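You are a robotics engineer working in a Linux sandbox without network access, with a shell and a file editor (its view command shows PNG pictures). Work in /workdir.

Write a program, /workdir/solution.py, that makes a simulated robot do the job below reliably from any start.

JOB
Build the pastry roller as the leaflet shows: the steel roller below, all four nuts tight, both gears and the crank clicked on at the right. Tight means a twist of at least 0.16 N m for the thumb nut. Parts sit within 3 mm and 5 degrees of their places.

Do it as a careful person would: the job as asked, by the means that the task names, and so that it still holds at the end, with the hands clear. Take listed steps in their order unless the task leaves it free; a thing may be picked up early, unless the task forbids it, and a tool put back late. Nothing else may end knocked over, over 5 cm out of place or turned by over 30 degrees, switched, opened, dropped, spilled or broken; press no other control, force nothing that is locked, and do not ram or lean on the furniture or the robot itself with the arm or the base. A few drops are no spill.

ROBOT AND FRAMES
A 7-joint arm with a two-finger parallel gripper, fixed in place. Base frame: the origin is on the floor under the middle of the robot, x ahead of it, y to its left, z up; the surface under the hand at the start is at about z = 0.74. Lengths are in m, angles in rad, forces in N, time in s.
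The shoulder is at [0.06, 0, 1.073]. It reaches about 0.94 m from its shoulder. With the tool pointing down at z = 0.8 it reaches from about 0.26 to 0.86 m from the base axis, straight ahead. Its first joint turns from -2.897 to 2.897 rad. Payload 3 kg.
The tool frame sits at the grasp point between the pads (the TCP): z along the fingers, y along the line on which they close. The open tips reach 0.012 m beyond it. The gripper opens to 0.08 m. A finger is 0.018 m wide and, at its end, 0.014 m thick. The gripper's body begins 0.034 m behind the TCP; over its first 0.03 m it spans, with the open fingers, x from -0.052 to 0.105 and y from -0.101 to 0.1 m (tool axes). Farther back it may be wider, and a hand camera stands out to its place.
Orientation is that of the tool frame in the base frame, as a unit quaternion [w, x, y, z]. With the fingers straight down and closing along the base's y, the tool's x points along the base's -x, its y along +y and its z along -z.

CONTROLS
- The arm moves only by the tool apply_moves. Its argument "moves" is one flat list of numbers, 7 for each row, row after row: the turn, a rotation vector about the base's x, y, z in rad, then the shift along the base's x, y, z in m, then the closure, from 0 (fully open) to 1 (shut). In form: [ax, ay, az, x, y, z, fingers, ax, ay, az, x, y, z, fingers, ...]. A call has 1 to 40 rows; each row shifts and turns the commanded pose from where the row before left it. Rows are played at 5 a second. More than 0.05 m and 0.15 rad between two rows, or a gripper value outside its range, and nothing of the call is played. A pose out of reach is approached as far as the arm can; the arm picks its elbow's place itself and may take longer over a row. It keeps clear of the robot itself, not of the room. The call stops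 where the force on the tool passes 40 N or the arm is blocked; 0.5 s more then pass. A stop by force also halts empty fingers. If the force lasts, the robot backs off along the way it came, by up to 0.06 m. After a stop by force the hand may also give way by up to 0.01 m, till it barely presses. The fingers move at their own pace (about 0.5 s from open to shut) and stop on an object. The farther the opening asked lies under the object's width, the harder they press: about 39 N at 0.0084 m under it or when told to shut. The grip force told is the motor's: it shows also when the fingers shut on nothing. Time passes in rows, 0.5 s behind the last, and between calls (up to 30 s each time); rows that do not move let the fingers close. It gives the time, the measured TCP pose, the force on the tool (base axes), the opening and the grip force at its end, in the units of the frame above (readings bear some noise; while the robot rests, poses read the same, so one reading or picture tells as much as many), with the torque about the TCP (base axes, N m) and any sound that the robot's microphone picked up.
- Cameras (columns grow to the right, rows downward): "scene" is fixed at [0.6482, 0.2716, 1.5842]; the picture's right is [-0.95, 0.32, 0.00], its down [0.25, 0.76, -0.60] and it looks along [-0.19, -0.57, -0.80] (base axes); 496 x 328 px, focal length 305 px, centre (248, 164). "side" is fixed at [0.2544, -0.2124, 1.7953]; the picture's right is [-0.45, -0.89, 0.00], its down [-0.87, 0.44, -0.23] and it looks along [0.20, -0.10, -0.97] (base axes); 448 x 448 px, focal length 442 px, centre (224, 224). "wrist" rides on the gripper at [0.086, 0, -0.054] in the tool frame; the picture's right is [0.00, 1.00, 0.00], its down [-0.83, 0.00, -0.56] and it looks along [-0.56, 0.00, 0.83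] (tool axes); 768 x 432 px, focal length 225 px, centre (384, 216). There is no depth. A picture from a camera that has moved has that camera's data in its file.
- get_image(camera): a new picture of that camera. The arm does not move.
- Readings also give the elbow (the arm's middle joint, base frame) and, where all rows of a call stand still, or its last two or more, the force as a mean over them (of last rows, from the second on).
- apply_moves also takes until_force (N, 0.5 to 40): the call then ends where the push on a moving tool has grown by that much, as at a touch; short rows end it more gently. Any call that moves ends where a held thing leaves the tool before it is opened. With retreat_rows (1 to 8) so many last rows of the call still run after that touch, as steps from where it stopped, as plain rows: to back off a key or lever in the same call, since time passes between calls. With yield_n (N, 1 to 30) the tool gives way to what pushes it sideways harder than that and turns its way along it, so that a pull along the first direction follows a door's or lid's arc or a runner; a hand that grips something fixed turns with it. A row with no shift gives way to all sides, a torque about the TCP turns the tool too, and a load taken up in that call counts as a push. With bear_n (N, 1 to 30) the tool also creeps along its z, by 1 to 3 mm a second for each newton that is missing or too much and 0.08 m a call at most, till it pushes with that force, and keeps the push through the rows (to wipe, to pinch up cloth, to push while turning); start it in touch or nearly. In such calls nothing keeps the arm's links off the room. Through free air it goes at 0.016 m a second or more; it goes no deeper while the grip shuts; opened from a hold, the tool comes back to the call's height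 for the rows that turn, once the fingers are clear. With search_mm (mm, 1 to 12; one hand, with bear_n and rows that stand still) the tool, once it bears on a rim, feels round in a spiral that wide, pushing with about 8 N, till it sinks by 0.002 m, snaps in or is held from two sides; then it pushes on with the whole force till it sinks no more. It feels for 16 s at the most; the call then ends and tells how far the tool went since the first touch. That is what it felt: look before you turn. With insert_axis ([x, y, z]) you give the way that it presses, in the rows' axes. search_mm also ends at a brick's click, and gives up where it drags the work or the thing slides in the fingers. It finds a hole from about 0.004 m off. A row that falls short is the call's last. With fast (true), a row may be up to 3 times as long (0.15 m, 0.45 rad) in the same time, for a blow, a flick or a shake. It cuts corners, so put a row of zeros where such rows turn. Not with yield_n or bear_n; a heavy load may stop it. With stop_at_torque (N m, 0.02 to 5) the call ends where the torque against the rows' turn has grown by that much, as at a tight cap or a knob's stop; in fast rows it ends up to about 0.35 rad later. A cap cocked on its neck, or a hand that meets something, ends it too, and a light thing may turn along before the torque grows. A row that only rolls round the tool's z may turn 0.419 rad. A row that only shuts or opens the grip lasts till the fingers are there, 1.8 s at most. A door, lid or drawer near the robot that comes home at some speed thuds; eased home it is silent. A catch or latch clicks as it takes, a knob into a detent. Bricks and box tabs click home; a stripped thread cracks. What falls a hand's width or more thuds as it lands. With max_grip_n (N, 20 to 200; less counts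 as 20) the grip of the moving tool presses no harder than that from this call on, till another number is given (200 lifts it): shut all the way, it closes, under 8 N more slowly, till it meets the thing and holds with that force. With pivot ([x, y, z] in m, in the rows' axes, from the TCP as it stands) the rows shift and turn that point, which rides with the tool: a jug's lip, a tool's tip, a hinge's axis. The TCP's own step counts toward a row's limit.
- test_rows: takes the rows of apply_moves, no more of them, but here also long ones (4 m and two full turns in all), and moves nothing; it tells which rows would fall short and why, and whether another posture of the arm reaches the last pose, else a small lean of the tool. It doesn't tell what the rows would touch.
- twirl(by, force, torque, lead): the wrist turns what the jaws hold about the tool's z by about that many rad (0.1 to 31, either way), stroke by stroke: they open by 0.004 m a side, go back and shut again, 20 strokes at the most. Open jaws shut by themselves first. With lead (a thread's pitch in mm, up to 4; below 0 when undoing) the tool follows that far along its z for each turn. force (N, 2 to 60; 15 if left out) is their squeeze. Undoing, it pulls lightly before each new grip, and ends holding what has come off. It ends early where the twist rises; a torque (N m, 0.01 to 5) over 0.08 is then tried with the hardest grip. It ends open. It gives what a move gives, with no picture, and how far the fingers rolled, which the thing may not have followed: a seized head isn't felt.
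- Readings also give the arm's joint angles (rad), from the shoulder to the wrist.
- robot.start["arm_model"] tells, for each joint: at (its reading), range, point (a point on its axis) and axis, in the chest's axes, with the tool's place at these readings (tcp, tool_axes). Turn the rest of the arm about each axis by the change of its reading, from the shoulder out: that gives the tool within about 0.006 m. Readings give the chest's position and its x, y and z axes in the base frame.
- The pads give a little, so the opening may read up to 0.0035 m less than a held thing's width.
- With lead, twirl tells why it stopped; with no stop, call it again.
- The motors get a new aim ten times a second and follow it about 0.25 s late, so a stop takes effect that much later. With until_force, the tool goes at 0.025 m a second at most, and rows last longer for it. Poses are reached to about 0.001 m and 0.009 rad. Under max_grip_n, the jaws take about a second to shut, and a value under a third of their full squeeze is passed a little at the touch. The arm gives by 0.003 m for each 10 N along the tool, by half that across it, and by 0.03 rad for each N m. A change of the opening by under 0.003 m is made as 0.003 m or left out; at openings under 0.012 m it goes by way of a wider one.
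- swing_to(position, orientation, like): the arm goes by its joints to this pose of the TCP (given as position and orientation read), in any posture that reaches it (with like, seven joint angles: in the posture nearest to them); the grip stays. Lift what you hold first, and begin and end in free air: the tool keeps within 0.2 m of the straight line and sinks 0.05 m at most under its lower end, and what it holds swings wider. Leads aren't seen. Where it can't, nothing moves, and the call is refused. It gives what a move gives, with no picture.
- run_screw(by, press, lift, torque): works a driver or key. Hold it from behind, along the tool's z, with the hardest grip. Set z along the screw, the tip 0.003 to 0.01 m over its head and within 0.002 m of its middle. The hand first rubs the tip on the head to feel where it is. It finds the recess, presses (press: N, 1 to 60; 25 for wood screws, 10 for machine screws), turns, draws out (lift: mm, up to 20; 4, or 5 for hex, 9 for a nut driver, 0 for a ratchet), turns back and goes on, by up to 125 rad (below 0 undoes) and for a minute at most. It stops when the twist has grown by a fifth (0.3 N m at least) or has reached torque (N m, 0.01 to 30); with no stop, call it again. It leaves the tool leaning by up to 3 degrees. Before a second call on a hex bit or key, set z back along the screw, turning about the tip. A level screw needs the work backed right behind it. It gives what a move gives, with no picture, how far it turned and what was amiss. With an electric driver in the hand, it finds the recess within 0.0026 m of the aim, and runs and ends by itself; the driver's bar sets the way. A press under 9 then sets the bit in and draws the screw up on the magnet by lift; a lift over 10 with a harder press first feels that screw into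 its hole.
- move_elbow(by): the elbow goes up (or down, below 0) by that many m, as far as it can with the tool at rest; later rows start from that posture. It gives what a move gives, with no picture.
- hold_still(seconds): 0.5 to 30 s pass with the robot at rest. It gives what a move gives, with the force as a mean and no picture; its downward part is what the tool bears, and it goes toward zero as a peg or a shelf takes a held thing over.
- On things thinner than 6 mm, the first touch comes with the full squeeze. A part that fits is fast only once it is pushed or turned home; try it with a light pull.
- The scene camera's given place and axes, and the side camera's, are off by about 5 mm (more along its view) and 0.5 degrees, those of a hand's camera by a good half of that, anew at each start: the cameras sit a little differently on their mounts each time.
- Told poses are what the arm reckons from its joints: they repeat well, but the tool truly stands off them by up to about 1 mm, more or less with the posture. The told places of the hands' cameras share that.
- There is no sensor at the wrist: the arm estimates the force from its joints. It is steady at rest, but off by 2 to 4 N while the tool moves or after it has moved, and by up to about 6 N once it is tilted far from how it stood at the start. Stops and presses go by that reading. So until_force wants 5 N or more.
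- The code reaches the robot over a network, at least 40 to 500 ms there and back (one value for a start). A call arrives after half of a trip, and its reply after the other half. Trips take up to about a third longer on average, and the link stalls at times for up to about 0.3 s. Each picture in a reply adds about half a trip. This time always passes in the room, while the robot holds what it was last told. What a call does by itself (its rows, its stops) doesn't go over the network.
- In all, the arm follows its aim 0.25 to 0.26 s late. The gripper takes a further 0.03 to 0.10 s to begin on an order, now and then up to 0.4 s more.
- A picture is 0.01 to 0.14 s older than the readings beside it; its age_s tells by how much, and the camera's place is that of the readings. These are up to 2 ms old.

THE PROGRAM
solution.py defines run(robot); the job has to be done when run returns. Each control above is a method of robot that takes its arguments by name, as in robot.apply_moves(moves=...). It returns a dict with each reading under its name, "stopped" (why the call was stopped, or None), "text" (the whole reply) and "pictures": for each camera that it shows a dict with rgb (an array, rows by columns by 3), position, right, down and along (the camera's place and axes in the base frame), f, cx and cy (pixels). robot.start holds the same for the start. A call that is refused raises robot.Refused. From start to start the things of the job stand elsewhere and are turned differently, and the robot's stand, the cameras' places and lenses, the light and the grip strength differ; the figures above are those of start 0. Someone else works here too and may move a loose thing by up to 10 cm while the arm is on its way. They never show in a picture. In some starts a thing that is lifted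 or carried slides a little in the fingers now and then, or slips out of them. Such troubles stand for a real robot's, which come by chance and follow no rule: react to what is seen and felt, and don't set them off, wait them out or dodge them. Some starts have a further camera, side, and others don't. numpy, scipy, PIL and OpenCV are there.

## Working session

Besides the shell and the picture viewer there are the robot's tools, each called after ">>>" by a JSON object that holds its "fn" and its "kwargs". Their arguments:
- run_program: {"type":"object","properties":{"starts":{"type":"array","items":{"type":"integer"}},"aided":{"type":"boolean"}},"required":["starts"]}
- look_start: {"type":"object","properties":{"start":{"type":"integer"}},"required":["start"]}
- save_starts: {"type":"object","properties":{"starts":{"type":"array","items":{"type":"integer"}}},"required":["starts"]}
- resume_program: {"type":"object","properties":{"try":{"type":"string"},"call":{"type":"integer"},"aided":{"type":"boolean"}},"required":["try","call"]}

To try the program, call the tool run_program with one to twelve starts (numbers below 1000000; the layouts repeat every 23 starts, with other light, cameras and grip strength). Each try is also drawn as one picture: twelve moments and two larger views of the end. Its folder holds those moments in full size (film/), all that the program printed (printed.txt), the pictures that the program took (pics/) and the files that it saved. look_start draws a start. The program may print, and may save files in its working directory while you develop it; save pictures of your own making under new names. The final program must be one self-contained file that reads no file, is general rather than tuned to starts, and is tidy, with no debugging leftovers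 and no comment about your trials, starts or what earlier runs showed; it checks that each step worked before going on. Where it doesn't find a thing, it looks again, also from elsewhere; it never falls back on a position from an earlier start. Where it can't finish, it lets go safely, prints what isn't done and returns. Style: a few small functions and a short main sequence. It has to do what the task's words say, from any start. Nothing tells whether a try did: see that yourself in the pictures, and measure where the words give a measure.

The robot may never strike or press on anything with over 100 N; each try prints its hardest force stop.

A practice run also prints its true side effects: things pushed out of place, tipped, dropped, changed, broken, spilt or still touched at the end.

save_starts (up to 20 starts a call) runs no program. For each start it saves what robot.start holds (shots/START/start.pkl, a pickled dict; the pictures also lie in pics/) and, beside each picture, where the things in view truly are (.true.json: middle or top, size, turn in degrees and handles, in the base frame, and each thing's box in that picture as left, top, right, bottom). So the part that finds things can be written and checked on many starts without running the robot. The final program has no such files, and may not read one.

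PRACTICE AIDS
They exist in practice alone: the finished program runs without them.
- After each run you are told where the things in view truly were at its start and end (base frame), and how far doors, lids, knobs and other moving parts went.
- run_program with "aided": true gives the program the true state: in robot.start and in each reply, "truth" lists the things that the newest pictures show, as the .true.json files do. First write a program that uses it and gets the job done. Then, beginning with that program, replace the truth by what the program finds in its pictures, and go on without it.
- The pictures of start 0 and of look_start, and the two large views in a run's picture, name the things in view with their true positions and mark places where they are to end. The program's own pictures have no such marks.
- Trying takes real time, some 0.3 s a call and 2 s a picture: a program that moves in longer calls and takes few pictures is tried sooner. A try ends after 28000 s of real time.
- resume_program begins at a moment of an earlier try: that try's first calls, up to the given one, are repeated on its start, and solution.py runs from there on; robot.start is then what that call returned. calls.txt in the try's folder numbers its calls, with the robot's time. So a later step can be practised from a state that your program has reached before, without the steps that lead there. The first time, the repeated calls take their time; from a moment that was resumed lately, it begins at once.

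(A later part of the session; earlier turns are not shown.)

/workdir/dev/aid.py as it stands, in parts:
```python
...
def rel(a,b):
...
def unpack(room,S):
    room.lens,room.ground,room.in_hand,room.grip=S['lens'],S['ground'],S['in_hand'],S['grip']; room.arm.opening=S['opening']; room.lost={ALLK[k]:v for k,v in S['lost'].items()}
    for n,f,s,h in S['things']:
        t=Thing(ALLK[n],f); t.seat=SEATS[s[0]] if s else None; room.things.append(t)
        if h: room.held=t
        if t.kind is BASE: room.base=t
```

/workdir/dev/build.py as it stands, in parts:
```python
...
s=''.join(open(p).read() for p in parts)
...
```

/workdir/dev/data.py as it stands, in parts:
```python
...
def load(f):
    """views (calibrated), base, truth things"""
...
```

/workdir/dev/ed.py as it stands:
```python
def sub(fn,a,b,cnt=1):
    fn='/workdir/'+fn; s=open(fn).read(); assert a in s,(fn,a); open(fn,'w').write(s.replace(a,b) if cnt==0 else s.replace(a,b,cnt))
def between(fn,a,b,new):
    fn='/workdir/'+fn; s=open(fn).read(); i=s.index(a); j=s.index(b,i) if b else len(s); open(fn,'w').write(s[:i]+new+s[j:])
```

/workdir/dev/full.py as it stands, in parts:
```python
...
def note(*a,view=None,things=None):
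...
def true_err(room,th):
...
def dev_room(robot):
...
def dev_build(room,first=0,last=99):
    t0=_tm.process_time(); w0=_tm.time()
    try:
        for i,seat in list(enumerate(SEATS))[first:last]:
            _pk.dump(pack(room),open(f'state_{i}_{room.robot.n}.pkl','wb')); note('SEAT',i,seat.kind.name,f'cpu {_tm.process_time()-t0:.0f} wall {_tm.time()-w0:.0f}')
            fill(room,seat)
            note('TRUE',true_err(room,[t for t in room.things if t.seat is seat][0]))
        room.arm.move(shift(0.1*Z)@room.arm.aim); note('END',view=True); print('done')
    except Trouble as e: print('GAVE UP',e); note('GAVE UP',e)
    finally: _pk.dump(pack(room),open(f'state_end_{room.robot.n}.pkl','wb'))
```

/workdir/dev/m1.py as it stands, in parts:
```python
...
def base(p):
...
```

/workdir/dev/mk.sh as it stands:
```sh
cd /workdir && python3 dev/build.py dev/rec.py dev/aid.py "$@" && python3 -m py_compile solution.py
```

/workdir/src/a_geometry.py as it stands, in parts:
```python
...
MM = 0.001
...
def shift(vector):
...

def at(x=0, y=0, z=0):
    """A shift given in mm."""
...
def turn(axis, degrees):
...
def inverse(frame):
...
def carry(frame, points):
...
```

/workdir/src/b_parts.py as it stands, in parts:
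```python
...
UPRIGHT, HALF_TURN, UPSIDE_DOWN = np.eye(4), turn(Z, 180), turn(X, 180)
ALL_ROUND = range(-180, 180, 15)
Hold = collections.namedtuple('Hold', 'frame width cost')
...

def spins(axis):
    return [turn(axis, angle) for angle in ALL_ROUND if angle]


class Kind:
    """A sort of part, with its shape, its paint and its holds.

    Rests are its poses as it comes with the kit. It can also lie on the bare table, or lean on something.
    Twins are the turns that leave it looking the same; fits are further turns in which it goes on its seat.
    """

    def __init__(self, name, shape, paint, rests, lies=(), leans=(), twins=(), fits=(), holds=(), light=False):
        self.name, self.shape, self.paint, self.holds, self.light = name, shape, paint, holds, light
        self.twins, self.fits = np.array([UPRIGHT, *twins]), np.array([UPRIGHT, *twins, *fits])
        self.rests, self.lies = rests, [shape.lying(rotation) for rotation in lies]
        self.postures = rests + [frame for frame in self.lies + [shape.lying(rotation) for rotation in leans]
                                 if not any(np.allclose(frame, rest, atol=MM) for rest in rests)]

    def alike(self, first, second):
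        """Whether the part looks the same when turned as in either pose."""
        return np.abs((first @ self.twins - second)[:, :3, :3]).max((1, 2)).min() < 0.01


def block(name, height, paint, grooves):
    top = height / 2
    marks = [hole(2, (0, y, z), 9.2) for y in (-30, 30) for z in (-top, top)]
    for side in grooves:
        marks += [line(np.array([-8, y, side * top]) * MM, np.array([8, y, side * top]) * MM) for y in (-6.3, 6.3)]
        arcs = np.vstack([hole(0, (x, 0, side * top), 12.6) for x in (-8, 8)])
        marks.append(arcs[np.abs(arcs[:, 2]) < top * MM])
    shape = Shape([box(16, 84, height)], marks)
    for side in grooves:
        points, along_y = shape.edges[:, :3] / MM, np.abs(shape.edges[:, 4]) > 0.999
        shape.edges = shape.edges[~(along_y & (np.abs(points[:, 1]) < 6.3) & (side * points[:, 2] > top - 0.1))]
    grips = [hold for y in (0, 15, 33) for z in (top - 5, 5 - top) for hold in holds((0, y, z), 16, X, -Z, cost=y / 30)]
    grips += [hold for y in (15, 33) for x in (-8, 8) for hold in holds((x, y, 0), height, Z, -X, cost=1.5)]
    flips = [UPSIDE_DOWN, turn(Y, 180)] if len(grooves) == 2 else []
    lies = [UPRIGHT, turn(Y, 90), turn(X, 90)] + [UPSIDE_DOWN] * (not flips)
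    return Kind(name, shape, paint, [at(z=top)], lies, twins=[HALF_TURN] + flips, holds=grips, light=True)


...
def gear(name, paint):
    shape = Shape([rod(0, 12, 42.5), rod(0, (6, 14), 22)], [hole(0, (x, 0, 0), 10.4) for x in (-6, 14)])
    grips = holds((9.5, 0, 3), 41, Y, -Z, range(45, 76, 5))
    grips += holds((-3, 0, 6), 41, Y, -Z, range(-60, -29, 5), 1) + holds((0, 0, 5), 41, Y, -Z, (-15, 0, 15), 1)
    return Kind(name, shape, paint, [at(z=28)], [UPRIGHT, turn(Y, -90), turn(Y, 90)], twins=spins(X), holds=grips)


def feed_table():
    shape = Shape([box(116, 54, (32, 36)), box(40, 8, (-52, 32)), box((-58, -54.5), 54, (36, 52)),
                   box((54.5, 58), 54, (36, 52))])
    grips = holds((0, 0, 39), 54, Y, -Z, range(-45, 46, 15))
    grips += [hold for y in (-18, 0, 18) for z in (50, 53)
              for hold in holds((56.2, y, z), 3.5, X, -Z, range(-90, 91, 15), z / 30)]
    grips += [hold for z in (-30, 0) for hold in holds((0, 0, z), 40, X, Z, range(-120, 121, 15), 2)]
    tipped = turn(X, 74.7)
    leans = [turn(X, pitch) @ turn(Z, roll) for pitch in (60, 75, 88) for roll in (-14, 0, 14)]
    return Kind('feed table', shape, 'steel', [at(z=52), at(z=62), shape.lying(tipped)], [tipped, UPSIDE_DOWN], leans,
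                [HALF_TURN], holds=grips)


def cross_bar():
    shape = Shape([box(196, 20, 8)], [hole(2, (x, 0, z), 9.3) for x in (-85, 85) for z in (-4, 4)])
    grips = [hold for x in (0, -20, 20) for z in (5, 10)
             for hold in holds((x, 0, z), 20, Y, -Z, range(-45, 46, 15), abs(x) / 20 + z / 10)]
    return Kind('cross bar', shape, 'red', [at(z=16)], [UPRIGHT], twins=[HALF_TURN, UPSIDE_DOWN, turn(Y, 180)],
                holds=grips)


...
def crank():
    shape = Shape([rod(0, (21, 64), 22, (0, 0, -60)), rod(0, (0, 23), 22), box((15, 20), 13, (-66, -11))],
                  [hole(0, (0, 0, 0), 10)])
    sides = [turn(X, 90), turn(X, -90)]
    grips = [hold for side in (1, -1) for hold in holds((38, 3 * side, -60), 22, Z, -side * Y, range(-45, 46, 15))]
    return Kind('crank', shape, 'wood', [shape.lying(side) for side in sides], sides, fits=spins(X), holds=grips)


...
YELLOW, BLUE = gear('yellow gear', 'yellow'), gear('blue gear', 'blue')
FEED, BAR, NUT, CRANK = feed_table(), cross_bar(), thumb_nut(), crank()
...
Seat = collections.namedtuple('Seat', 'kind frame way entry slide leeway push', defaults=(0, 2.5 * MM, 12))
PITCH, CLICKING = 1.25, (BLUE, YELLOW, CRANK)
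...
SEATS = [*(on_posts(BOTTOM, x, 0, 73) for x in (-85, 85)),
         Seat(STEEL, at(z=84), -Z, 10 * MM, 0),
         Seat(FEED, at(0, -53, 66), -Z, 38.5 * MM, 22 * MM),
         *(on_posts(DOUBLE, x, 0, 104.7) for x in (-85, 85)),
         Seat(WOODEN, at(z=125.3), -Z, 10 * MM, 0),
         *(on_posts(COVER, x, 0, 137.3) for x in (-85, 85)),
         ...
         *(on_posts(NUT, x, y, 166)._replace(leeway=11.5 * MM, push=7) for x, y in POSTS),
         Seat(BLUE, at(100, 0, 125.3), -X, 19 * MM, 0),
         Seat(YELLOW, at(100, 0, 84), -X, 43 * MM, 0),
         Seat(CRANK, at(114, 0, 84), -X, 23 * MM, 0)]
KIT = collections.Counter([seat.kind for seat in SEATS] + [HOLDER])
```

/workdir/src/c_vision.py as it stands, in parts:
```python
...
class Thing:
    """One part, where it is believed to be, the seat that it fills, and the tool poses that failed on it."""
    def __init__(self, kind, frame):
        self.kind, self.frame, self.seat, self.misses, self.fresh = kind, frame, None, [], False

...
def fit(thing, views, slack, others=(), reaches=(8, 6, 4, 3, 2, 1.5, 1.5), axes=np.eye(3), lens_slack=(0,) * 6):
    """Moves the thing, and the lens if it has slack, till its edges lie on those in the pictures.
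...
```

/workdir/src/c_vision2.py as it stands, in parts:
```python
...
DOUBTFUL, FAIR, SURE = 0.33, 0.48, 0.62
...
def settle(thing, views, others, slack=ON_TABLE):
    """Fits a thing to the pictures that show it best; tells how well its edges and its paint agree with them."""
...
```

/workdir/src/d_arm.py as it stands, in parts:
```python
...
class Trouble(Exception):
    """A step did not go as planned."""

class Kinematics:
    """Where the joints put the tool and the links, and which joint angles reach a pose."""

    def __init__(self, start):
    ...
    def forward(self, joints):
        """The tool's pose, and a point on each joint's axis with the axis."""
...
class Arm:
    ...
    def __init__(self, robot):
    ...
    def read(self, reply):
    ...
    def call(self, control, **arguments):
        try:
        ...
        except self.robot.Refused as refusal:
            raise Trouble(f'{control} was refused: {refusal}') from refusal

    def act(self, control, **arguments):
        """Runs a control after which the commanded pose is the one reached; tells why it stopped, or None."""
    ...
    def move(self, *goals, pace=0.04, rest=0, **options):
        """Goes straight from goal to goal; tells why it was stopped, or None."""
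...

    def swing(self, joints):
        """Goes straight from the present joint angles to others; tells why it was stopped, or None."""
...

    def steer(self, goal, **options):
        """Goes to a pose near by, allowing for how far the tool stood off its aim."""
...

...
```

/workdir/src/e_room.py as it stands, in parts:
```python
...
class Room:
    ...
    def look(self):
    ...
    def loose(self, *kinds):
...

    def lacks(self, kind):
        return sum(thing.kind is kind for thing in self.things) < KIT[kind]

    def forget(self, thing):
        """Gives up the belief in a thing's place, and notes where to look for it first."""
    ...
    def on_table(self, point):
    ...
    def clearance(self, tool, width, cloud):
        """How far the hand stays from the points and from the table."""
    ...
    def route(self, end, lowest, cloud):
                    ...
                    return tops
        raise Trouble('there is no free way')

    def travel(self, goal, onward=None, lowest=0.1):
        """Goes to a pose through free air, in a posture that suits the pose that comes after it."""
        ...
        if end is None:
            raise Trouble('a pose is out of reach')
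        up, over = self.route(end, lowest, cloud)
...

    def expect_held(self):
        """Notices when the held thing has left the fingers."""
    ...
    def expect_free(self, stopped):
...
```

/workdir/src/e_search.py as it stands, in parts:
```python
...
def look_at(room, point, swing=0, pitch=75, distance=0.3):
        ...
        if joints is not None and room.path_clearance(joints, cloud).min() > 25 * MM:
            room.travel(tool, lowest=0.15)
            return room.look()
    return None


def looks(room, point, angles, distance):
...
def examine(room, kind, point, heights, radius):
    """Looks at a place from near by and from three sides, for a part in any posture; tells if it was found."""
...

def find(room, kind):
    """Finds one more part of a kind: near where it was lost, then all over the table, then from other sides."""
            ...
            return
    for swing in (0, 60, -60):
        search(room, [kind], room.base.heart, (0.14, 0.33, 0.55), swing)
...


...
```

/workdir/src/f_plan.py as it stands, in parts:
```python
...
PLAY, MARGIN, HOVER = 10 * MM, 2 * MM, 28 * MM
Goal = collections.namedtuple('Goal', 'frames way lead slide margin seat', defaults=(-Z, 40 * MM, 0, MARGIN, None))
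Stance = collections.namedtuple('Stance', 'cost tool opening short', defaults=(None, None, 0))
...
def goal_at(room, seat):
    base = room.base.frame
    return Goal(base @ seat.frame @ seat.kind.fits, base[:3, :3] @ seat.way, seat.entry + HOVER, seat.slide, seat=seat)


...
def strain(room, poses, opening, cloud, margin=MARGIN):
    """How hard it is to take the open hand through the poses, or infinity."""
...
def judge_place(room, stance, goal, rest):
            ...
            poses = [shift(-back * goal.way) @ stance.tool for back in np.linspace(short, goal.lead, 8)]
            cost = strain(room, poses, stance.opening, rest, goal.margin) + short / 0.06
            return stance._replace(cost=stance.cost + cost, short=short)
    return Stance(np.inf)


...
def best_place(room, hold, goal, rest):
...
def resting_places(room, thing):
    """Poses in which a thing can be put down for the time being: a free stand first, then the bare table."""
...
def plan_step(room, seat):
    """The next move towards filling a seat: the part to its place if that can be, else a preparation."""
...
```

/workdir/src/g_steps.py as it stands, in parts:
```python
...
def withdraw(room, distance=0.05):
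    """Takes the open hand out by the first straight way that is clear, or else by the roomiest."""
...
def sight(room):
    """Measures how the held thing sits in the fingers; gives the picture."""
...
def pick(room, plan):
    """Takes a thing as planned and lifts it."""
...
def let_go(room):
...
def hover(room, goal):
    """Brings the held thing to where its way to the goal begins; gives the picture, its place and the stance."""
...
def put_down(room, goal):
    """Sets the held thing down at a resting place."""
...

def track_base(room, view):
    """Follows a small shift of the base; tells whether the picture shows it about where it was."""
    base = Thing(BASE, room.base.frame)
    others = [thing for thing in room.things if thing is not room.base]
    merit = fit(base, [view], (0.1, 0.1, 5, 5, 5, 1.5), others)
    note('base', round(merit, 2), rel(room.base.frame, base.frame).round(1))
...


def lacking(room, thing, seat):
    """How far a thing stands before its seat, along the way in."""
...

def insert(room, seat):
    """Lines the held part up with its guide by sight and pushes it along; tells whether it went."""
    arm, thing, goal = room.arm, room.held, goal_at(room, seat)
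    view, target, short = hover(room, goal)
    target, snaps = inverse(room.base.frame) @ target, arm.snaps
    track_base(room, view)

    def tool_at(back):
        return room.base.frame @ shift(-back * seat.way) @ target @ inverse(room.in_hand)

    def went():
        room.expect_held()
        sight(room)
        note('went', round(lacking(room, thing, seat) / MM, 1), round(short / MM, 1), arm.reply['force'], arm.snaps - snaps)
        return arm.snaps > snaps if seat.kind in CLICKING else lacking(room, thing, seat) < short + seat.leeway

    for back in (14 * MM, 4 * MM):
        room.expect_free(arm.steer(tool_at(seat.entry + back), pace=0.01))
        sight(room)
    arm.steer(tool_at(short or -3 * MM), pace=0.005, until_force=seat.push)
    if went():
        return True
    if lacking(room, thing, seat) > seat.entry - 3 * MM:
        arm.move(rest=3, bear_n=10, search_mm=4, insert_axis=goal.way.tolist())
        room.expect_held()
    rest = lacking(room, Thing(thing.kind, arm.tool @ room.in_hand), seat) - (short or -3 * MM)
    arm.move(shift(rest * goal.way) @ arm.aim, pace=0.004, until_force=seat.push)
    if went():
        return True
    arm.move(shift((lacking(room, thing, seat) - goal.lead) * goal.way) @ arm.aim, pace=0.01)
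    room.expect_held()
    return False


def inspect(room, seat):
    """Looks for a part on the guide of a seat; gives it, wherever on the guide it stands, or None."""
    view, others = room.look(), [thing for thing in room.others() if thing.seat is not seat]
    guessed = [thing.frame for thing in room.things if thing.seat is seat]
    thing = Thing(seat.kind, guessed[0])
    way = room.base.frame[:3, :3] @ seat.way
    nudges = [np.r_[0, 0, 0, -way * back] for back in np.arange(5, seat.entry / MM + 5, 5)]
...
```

View /workdir/tmp/a.png

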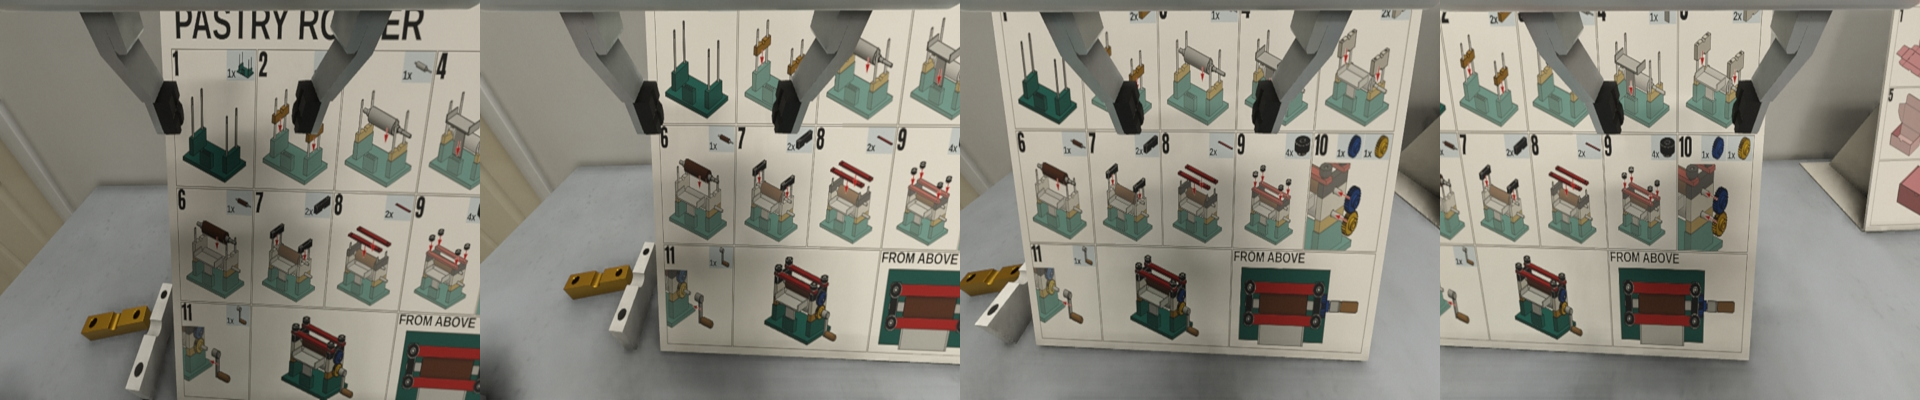

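```bash
cd /workdir; python3 - <<'E'
exec(open('/workdir/dev/ed.py').read())
p='src/b_parts.py'
between(p,"def spins(axis):","class Kind:",'''def pushes(face, tilts):
    """Tool poses in which the fingers, astride the shaft, touch a hub's outer face with the corners of their tips."""
    return [hold for tilt in tilts
            for hold in holds(carry(turn(Y, tilt), np.array([9, 0, 11.6])) + face * X, 5, Y, -Z, [tilt])]


def spins(axis):
    return [turn(axis, angle) for angle in ALL_ROUND if angle]


''')
sub(p,'''    def __init__(self, name, shape, paint, rests, lies=(), leans=(), twins=(), fits=(), holds=(), light=False):
        self.name, self.shape, self.paint, self.holds, self.light = name, shape, paint, holds, light
        self.twins, self.fits = np.array([UPRIGHT, *twins]), np.array([UPRIGHT, *twins, *fits])
''','''    def __init__(self, name, shape, paint, rests, lies=(), leans=(), twins=(), fits=(), holds=(), pushes=(), light=False):
        self.name, self.shape, self.paint, self.light = name, shape, paint, light
        self.holds, self.pushes = holds, pushes
        self.twins, self.fits = np.array([UPRIGHT, *twins]), np.array([UPRIGHT, *fits])
''')
sub(p,'''    return Kind(name, shape, paint, [at(z=top)], lies, twins=[HALF_TURN] + flips, holds=grips, light=True)''',
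'''    return Kind(name, shape, paint, [at(z=top)], lies, twins=[HALF_TURN] + flips, holds=grips,
                pushes=holds((0, 0, top + 11.6), -10, X, -Z, [0]), light=True)''')
between(p,"    grips = holds((9.5, 0, 3), 41","def feed_table",'''    grips = holds((9.5, 0, 3), 41, Y, -Z, range(20, 76, 5)) + holds((12, 0, 5), 41, Y, -Z, range(35, 61, 5), 0.2)
    grips += holds((5, 0, 5), 41, Y, -Z, (10, 15, 20), 0.3) + holds((0, 0, 5), 41, Y, -Z, (-15, 0), 1)
    grips += holds((-3, 0, 6), 41, Y, -Z, range(-60, -29, 5), 1)
    return Kind(name, shape, paint, [at(z=28)], [turn(Y, -90), turn(Y, 90)], twins=spins(X), holds=grips,
                pushes=pushes(14, range(10, 61, 5)))


''')
sub(p,"[HALF_TURN], holds=grips)","[HALF_TURN], holds=grips, pushes=holds((0, 0, 47.6), -10, Y, -Z, [0]))")
sub(p,"""turn(Y, 180)],
                holds=grips)""","""turn(Y, 180)],
                holds=grips, pushes=holds((0, 0, 15.6), -10, Y, -Z, [0]))""")
sub(p,"sides, fits=spins(X), holds=grips)","sides, fits=spins(X), holds=grips,\n                pushes=pushes(23, range(10, 61, 5)))")
sub(p,"""         Seat(BLUE, at(100, 0, 125.3), -X, 19 * MM, 0),
         Seat(YELLOW, at(100, 0, 84), -X, 43 * MM, 0),
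         Seat(CRANK, at(114, 0, 84), -X, 23 * MM, 0)]""","""         Seat(YELLOW, at(100, 0, 84), -X, 43 * MM, 27 * MM),
         Seat(BLUE, at(100, 0, 125.3), -X, 19 * MM),
         Seat(CRANK, at(114, 0, 84), -X, 23 * MM)]""")
p='src/f_plan.py'
sub(p,"""    base = room.base.frame
    return Goal(base @ seat.frame @ seat.kind.fits, base[:3, :3] @ seat.way, seat.entry + HOVER, seat.slide, seat=seat)""",
"""    frames = room.base.frame @ seat.frame @ max(seat.kind.twins, seat.kind.fits, key=len)
    return Goal(frames, room.base.frame[:3, :3] @ seat.way, seat.entry + HOVER, seat.slide, seat=seat)""")
sub(p,"""            cost = strain(room, poses, stance.opening, rest, goal.margin) + short / 0.06
""","""            needs_push = short > 0 and goal.seat.kind in CLICKING
            cost = strain(room, poses, stance.opening, rest, goal.margin) + short / 0.06 + 2.5 * needs_push
""")
p='src/d_arm.py'
between(p,"    def swing(self","    def steer(",'''    def swing(self, end):
        """Goes straight from the present joint angles to others; tells why it was stopped, or None."""
        for joints in np.linspace(self.joints, end, int(np.abs(end - self.joints)[:4].max() / 0.9) + 2)[1:]:
            goal = self.model.forward(joints)[0]
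            stopped = self.act('swing_to', position=goal[:3, 3].tolist(), like=joints.tolist(),
                               orientation=np.roll(Rotation.from_matrix(goal[:3, :3]).as_quat(), 1).tolist())
            if stopped:
                return stopped
        return None

''')
p='src/e_room.py'
sub(p,"""    def lacks(self""","""    def seated(self, seat):
        return next((thing for thing in self.things if thing.seat is seat), None)

    def lacks(self""")
sub('src/c_vision.py','''        self.kind, self.frame, self.seat, self.misses, self.fresh = kind, frame, None, [], False''','''        self.kind, self.frame, self.seat, self.misses = kind, frame, None, []
        self.fresh = self.fast = False''')
p='src/g_steps.py'
between(p,"def insert(room, seat):",None,'''def insert(room, seat):
    """Lines the held part up with its guide by sight and pushes it along; tells whether it went."""
    arm, thing, goal = room.arm, room.held, goal_at(room, seat)
    view, target, short = hover(room, goal)
    target = inverse(room.base.frame) @ target
    track_base(room, view)

    def tool_at(back):
        return room.base.frame @ shift(-back * seat.way) @ target @ inverse(room.in_hand)

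    def went():
        room.expect_held()
        sight(room)
        note('went', round(lacking(room, thing, seat) / MM, 1), round(short / MM, 1), arm.reply['force'], arm.snaps)
        return lacking(room, thing, seat) < short + seat.leeway

    for back in (14 * MM, 4 * MM):
        room.expect_free(arm.steer(tool_at(seat.entry + back), pace=0.01))
        sight(room)
    arm.steer(tool_at(short or -3 * MM), pace=0.005, until_force=seat.push)
    if went():
        return True
    if lacking(room, thing, seat) > seat.entry - 3 * MM:
        arm.move(rest=3, bear_n=10, search_mm=4, insert_axis=goal.way.tolist())
        room.expect_held()
    rest = lacking(room, Thing(thing.kind, arm.tool @ room.in_hand), seat) - (short or -3 * MM)
    arm.move(shift(rest * goal.way) @ arm.aim, pace=0.004, until_force=seat.push)
    if went():
        return True
    arm.move(shift((lacking(room, thing, seat) - goal.lead) * goal.way) @ arm.aim, pace=0.01)
    room.expect_held()
    return False


def deliver(room, seat):
    thing, snaps = room.held, room.arm.snaps
    if not any(insert(room, seat) for _ in range(3)):
        raise Trouble(f'the {thing.kind.name} does not go on')
    thing.seat, thing.fast = seat, room.arm.snaps > snaps
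    let_go(room)


def match_on_guide(room, seat, views):
    """The part on the guide of a seat that best explains the pictures, as (merit, thing)."""
    others = [thing for thing in room.others() if thing.seat is not seat]
    backs = np.arange(0, seat.entry + 2 * MM, 3 * MM if len(seat.kind.fits) == 1 else 8 * MM)
    things = [Thing(seat.kind, room.base.frame @ shift(-back * seat.way) @ seat.frame @ spin)
              for back in backs for spin in seat.kind.fits]
    return max(((settle(thing, views, others, (2,) * 6) - 0.04 * (lacking(room, thing, seat) > HOME), thing)
                for thing in things), key=score)


def inspect(room, seat):
    """Finds how far the part on a seat's guide is from home, looking from more sides if it seems not to be."""
    views = [room.look()]
    merit, seen = match_on_guide(room, seat, views)
    note('inspect', round(merit, 2), rel(room.base.frame @ seat.frame, seen.frame).round(1), view=views[0], things=[seen])
    if merit < SURE or lacking(room, seen, seat) > HOME:
        views = looks(room, seen.heart, ((-60, 55), (0, 50), (60, 55)), 0.2)
        track_base(room, views)
        merit, seen = match_on_guide(room, seat, views)
        note('again', round(merit, 2), rel(room.base.frame @ seat.frame, seen.frame).round(1), view=views[-1], things=[seen])
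    return seen if merit > FAIR else None


def press_home(room, thing):
    """Pushes a part along its guide with the fingertips."""
    arm, goal, cloud = room.arm, goal_at(room, thing.seat), room.cloud(thing)
    goal, snaps = goal._replace(lead=lacking(room, thing, thing.seat) + 15 * MM), arm.snaps
    goal = goal._replace(slide=0 if thing.kind in CLICKING else goal.lead - 18 * MM)
    stance = min((best_place(room, push, goal, cloud) for push in thing.kind.pushes), key=score, default=Stance(np.inf))
    if stance.cost < np.inf:
        arm.opening = stance.opening
        start, end = (shift(-back * goal.way) @ stance.tool for back in (goal.lead, stance.short or -4 * MM))
        room.travel(start, end)
        stopped = arm.move(end, pace=0.004, until_force=16)
        note('pressed', round(stance.cost, 1), bool(stopped), arm.reply['force'], arm.snaps, view=True)
        thing.fast = thing.fast or arm.snaps > snaps
        arm.move(start, pace=0.01)


def tighten(room, nut):
    """Runs a nut down its post till the twist is reached."""
    arm, height = room.arm, lacking(room, nut, nut.seat)
    stance = best_place(room, NUT.holds[0], goal_at(room, nut.seat), room.cloud(nut))
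    arm.opening = stance.opening
    room.travel(shift((height + 0.03) * Z) @ stance.tool, stance.tool)
    for _ in range(6):
        room.expect_free(arm.steer(shift(height * Z) @ stance.tool, pace=0.01))
        stopped = arm.act('twirl', by=15, lead=PITCH, torque=TWIST)
        height = max(height - arm.reply['fingers rolled'] / (2 * np.pi) * PITCH * MM, 0)
        note('twirl', stopped, arm.reply['fingers rolled'], round(height / MM, 1), round((arm.tool - stance.tool)[2, 3] / MM, 1))
        if stopped:
            nut.fast = 'torque asked for' in stopped
            break
    withdraw(room)


def secure(room, seat):
    """Checks the part on a seat; tells whether it is home and fast, and otherwise works on it."""
    thing, seen = room.seated(seat), inspect(room, seat)
    if not seen or lacking(room, seen, seat) > seat.entry - 3 * MM:
        room.forget(thing)
        raise Trouble(f'the {seat.kind.name} is not on its guide')
    thing.frame = seen.frame
    if lacking(room, thing, seat) < HOME and (thing.fast or seat.kind not in (NUT, *CLICKING)):
        thing.frame = seen.frame if seat.kind is CRANK else room.base.frame @ seat.frame
        return True
    if seat.kind is NUT:
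        tighten(room, thing)
    elif seat.kind.pushes:
        press_home(room, thing)
    else:
        thing.seat, thing.fresh = None, True
    return False


def recover(room, seat):
    """Frees the hand after a trouble, putting back what it holds; notices a part that fell onto its guide."""
    if room.held:
        frames = [room.origin, *resting_places(room, room.held)]
        hold, cloud = Hold(inverse(room.in_hand), room.grip, 0), room.cloud()
        goals = (Goal(frame @ room.held.kind.twins) for frame in frames)
        put_down(room, next(goal for goal in goals if best_place(room, hold, goal, cloud).cost < np.inf))
    elif room.clearance(room.arm.tool, room.arm.opening, room.cloud()) < 20 * MM:
        withdraw(room)
    if seat.kind in room.lost and np.linalg.norm(room.lost[seat.kind] - room.base.heart) < 0.3:
        seen = inspect(room, seat)
        if seen and lacking(room, seen, seat) < seat.entry - 3 * MM:
            seen.seat = seat
            room.things.append(seen)
            del room.lost[seat.kind]


def fetch(room, seat):
    """Moves one part: to the seat if that can be, else so as to prepare that."""
    for kind in list(room.lost):
        find_near(room, kind)
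    if not room.loose(seat.kind):
        find(room, seat.kind)
    plan = plan_step(room, seat)
    if not plan:
        raise Trouble(f'the {seat.kind.name} cannot be gripped')
    note('plan', plan.thing.kind.name, bool(plan.goal.seat), round(plan.cost, 1), rel(np.eye(4), plan.hold.frame).round(0))
    pick(room, plan)
    if plan.goal.seat:
        deliver(room, seat)
    else:
        put_down(room, plan.goal)


def fill(room, seat):
    for _ in range(12):
        try:
            if not room.seated(seat):
                fetch(room, seat)
            elif secure(room, seat):
                return
        except Trouble as trouble:
            print(f'{seat.kind.name}: {trouble}')
            note('TROUBLE', str(trouble), view=True)
            if 'cannot be' in str(trouble): raise
            recover(room, seat)
    raise Trouble(f'the {seat.kind.name} is not fitted')
''')
sub(p,'''def track_base(room, view):''','''HOME, TWIST = 1.9 * MM, 0.25


def track_base(room, views):''')
sub(p,"merit = fit(base, [view], (0.1","merit = fit(base, views, (0.1")
sub(p,"    track_base(room, view)\n","    track_base(room, [view])\n")
p='src/e_search.py'
between(p,"def find(room, kind):","    for swing in (0, 60",'''def find_near(room, kind):
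    """Looks for a part round the place where it was lost, on the table and on the base."""
    point = room.lost.pop(kind)
    over_base = np.linalg.norm((point - room.base.heart)[:2]) < 0.2
    if not examine(room, kind, room.on_table(point) + 0.05 * over_base * Z, [0, 0.012], 0.16) and over_base:
        examine(room, kind, room.base.heart + 0.1 * Z, np.arange(0.05, 0.18, 0.018), 0.13)


def find(room, kind):
    """Finds one more part of a kind: all over the table, then from other sides."""
    count = len(room.loose(kind))
''')
sub(p,"""            room.travel(tool, lowest=0.15)
            return room.look()""","""            try:
                room.travel(tool, lowest=0.15)
            except Blocked:
                continue
            return room.look()""")
sub('src/d_arm.py','''class Kinematics:''','''class Blocked(Trouble):
    """A move cannot be made, and the arm has not moved."""


class Kinematics:''')
sub('src/d_arm.py',"raise Trouble(f'{control} was refused","raise Blocked(f'{control} was refused")
sub('src/e_room.py',"raise Trouble('there is no free way')","raise Blocked('there is no free way')")
sub('src/e_room.py',"raise Trouble('a pose is out of reach')","raise Blocked('a pose is out of reach')")
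sub('dev/full.py',"true_err(room,[t for t in room.things if t.seat is seat][0])","true_err(room,room.seated(seat))")
sub('dev/aid.py',"t.seat=SEATS[s[0]] if s else None;","t.seat=SEATS[s[0]] if s else None; t.fast=bool(s);")
E
cat > dev/r_res.py <<'E'
def run(robot):
    S=_pk.load(open(STATE,'rb')); robot.start={**S['start'],**robot.start}; room=dev_room(robot); unpack(room,S)
    dev_build(room,FIRST,LAST)
E
cat > dev/res.sh <<'E'
# sh dev/res.sh RUN SEAT [LAST] [extra.py]: builds a solution that resumes at a seat; prints the call number
f=$(ls /workdir/runs/$1/state_$2_*.pkl); echo "STATE='$f'; FIRST=$2; LAST=${3:-99}" > /workdir/tmp/res_cfg.py
sh /workdir/dev/mk.sh dev/full.py tmp/res_cfg.py dev/r_res.py $4; echo $f
E
sh dev/res.sh 025_start6 15; sed -n '539p' runs/025_start6/calls.txt | cut -c1-100; tail -1 runs/025_start6/calls.txt | cut -c1-100;  sed -n '405,406p' runs/025_start6/calls.log | sed 's/joint angles[^|]*//; s/orientation[^|]*//' | cut -c1-520
```

```text
/workdir/runs/025_start6/state_15_539.pkl
539 1398.5 s get_image
561 1450.8 s get_image
#405 apply_moves {'moves': '3 rows', 'bear_n': 10, 'search_mm': 4, 'insert_axis': [0.001185179272953454, -0.000715586901354566, -0.9999990416150119]} | t: 647.6 | position: [0.5794, -0.1264, 0.9201] | | force: [0.1, 0.6, 1.5] | mean force: [-1.42, 1.28, 7.67] | torque: [-0.11, 0.06, 0.09] | width: 0.027 | finger_force: 39.6 | | the tool went since the first touch: [0.0002, -0.0023, -0.0075] | stopped in row 3: it sank and bears again, or is held from two sides; the commanded pose is now the measured one
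#406 apply_moves {'moves': '3 rows', 'until_force': 7} | t: 648.8 | position: [0.5794, -0.1264, 0.9201] | | force: [-0.5, 0.9, 1.6] | torque: [-0.14, 0.03, 0.09] | width: 0.027 | finger_force: 39.8 | | stopped in row 2: the force on the tool changed by as much as was asked; the commanded pose now lies on the row's line, as far along as the tool got
```

```bash
cd /workdir; grep "TRUE\| base \|SEAT" runs/025_start6/log.txt | cut -c1-60 | awk '/SEAT/{printf "\n%s %s: ",$3,$4;next}{$1="";printf "%s",$0}' | cut -c1-150; awk '/SEAT 13/,/SEAT 14/' runs/025_start6/log.txt | cut -c1-90; OMP_NUM_THREADS=1 python3 dev/look.py 025_start6:97 025_start6:99 025_start6:100 025_start6:102
```

```text
0 bottom:  base 0.77 [-0. -0. -0.2 0.2 0.3 0.1] TRUE [ 0.1 -1.8 -0.7]
1 bottom:  base 0.62 [ 0. 0. -0.1 0.6 0.2 0.3] base 0.71 [-0. 0. -0.4 0.4 -1.2 1. ] TRUE [-1.6 0.1 -2.3]
2 steel:  base 0.77 [-0. 0.1 0.6 -1.4 0.4 -1.8] TRUE [19.4 -0.5 -0.4]
3 feed:  base 0.79 [-0. -0.1 -0.1 0.1 -0.2 -0.3] TRUE [-0.6 0.2 -0.2]
4 double:  base 0.75 [ 0. -0. -0.1 0.1 0.9 -0.5] TRUE [-0.5 -0.9 0.7]
5 double:  base 0.82 [ 0. -0. 0.4 0.5 -0.8 -0.6] TRUE [-0.8 -1.4 1.2]
6 wooden:  base 0.68 [ 0. 0. -0.1 -0.5 0. 1.2] TRUE [ 8.9 -0.5 -0.6]
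7 bearing:  base 0.75 [ 0. -0. -0.2 0.4 0.7 -1. ] TRUE [-0.1 -2. 0.5]
8 bearing:  base 0.57 [ 0. -0. 0.3 -0.1 -0.2 0.6] TRUE [-0.4 -0.8 -0.2]
9 cross:  base 0.69 [ 0. 0. -0.8 0. 1.2 0.2] TRUE [-0.7 -1.5 -0.6]
10 cross:  base 0.54 [-0. -0. 1.3 0.1 0. 0.2] TRUE [-0.3 -1.9 -0.7]
11 thumb:  base 0.69 [-0. -0. -0.9 0.7 -1.2 0.1] TRUE [ 162.5 -215. -158.3]
12 thumb:  base 0.82 [ 0. -0. 0.2 -1.5 0.2 0.4] TRUE [ 163. -275.5 -158.7]
13 thumb:  base 0.65 [-0. 0. 0. -1.2 0. -1. ] TRUE [ 1.1 -2.2 1.2]
14 thumb:  base 0.69 [ 0. -0. 0.1 -0.2 -0.9 0. ] TRUE [ 1.8 -1.3 1.1]
15 blue: 
#459 SEAT 13 thumb nut cpu 91 wall 732 
#459 plan thumb nut True 0.8 [ 0. 180.  0.  0.  0.  6.] 
#463 relook 0.66 [ 0.  0. -0.3 -0.2 0.3 -0.1] 
#465 grip None -1.0 
#467 sight 0.71 [-0.1 2. -0.  3.1 -0.2 -1. ] [96]
#471 sight 0.72 [-0.  0.4 -0. -0. -0.1 -0.1] [97]
#471 base 0.65 [-0.  0.  0. -1.2 0. -1. ] 
#473 sight 0.7 [-0.1 -0. -0. -0.1 -0.  0.1] [98]
#475 sight 0.61 [ 0.1 -0.1 0. -0.7 0.  0.4] [99]
#477 sight 0.63 [-0.1 0.1 -0. -0.4 0.  0.3] [100]
#477 went 15.7 0.0 [-0.6, 1.4, -0.4] 0 
#480 sight 0.6 [-0.1 1.3 -0. -0.6 -0. -0. ] [101]
#480 went 8.3 0.0 [0.0, 1.9, -0.5] 0 
#487 twirl None 14.992 4.0 
#489 twirl None 14.992 2.2 
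#491 twirl the twist at the wrist rose to the torque asked for 7.749 1.0 
#493 inspect 0.66 [-0.  0.3 -0.  1.7 0.7 0.3] [102]
#493 TRUE [ 1.1 -2.2 1.2] 
#493 SEAT 14 thumb nut cpu 96 wall 892 
```

View /workdir/tmp/a.png

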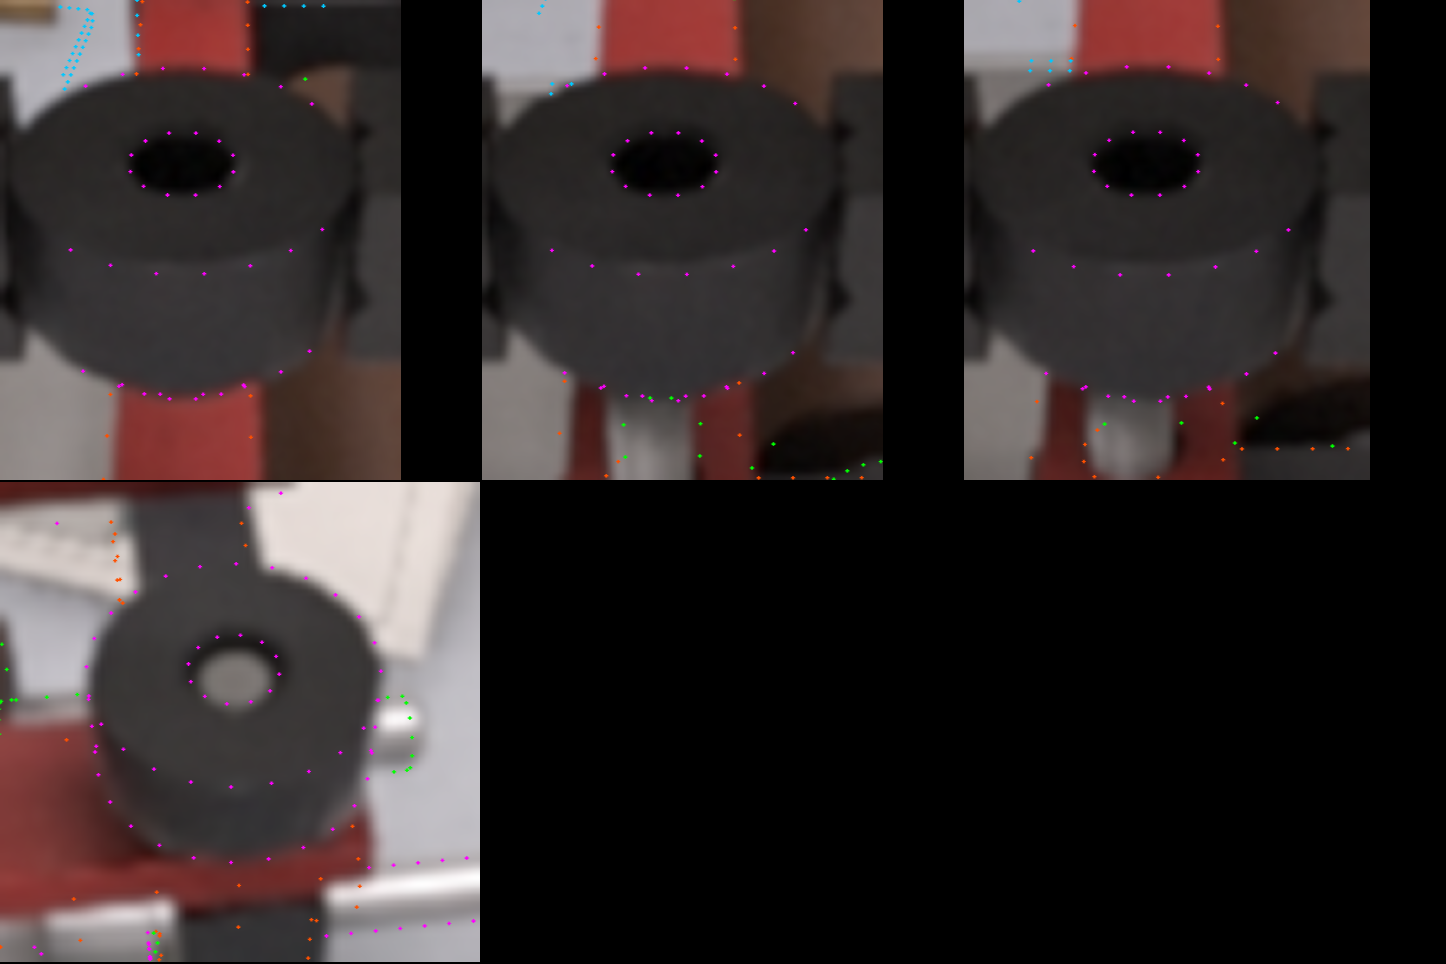

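>>> {"fn": "resume_program", "kwargs": {"try": "025_start6", "call": 539, "aided": true}}

```text
start 6: the program ran to its end; ended at 1526 s after 60 calls; force stops 0; side effects: none; picture: runs/026_start6/film.png
truly, at the start (base frame, m): roller base middle [0.628, -0.2, 0.826], turned -74.0 degrees; bottom bearing middle [0.798, 0.172, 0.751], turned -21.0 degrees; bottom bearing middle [0.617, 0.033, 0.751], turned -85.0 degrees; double bearing middle [0.592, 0.108, 0.761], turned -13.0 degrees; double bearing middle [0.715, 0.131, 0.761], turned 87.0 degrees; bearing cover middle [0.633, -0.026, 0.752], turned 65.0 degrees; bearing cover middle [0.52, 0.038, 0.752], turned 19.0 degrees; steel roller middle [0.408, -0.179, 0.768], turned 178.0 degrees; wooden roller middle [0.48, -0.17, 0.768], turned 178.0 degrees; feed table middle [0.473, 0.231, 0.792], turned 156.0 degrees; cross bar middle [0.386, 0.053, 0.756], turned -84.0 degrees; cross bar middle [0.438, 0.058, 0.756], turned -84.0 degrees; yellow gear middle [0.484, -0.476, 0.768], turned -178.0 degrees; blue gear middle [0.487, -0.528, 0.768], turned -178.0 degrees; thumb nut middle [0.417, -0.341, 0.748], turned 61.0 degrees; thumb nut middle [0.398, -0.438, 0.748], turned 94.0 degrees
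truly, at the end (base frame, m): roller base middle [0.627, -0.2, 0.826], turned -74.0 degrees; bottom bearing middle [0.654, -0.281, 0.813], turned -74.0 degrees; bottom bearing middle [0.607, -0.117, 0.813], turned -74.0 degrees; double bearing middle [0.654, -0.281, 0.845], turned -74.0 degrees; double bearing middle [0.607, -0.117, 0.845], turned 106.0 degrees; bearing cover middle [0.654, -0.281, 0.877], turned 107.0 degrees; bearing cover middle [0.607, -0.118, 0.877], turned -74.0 degrees; steel roller middle [0.636, -0.218, 0.824], turned -164.0 degrees; wooden roller middle [0.633, -0.207, 0.865], turned -164.0 degrees; feed table middle [0.58, -0.213, 0.806], turned -74.0 degrees; cross bar middle [0.602, -0.207, 0.893], turned 106.0 degrees; cross bar middle [0.659, -0.191, 0.893], turned -74.0 degrees; yellow gear middle [0.662, -0.307, 0.823], turned 16.0 degrees; blue gear middle [0.487, -0.528, 0.768], turned -178.0 degrees; thumb nut middle [0.624, -0.289, 0.907], turned 174.0 degrees; thumb nut middle [0.682, -0.273, 0.907], turned -87.0 degrees
yellow gear: the yellow gear is not on its guide
yellow gear: the yellow gear cannot be gripped
GAVE UP the yellow gear cannot be gripped
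```

```bash
cd /workdir; cut -c1-110 runs/026_start6/log.txt | head -24; OMP_NUM_THREADS=1 python3 dev/look.py 026_start6:1 026_start6:2 026_start6:4 026_start6:5 026_start6:6 026_start6:7
```

```text
#0 SEAT 15 yellow gear cpu 0 wall 0 
#0 plan yellow gear True 4.2 [ -0. -160.  -0.  10.  0.  3.] 
#4 relook 0.58 [-0. -0. -0.3 -0. -1.6 -0. ] 
#6 grip None -1.3 
#8 sight 0.57 [ 0.2 -0.5 -0.5 -2.5 -0.1 2.2] [1]
#12 sight 0.59 [ 0.2 2.2 -0.5 -0.4 0.2 0.7] [2]
#12 base 0.45 [-0. -0. -0.2 0.8 0.6 1.4] 
#14 sight 0.61 [ 0. -2.8 -0.1 1.4 -0. -1.6] [3]
#16 sight 0.47 [ 0.2 2.3 -0.5 -1.1 0.3 1.3] [4]
#18 sight 0.2 [0. 0. 0. 0. 0. 0.] [5]
#18 went 9.5 9.0 [-1.7, -0.8, 2.9] 0 
#21 inspect 0.0 [ 0. 0. -0. 0. 0. 0.] [6]
#33 base 0.5 [-0. -0.  0.1 0.4 -0.3 0.1] 
#33 again 0.0 [ 0. 0. -0. 0. 0. 0.] [7]
#34 TROUBLE the yellow gear is not on its guide [8]
#35 inspect 0.0 [ 0. 0. -0. 0. 0. 0.] [9]
#47 base 0.51 [-0.  0.  0.2 0.6 -0.2 -1. ] 
#47 again 0.0 [0. 0. 0. 0. 0. 0.] [10]
#60 TROUBLE the yellow gear cannot be gripped [11]
#60 GAVE UP the yellow gear cannot be gripped 
```

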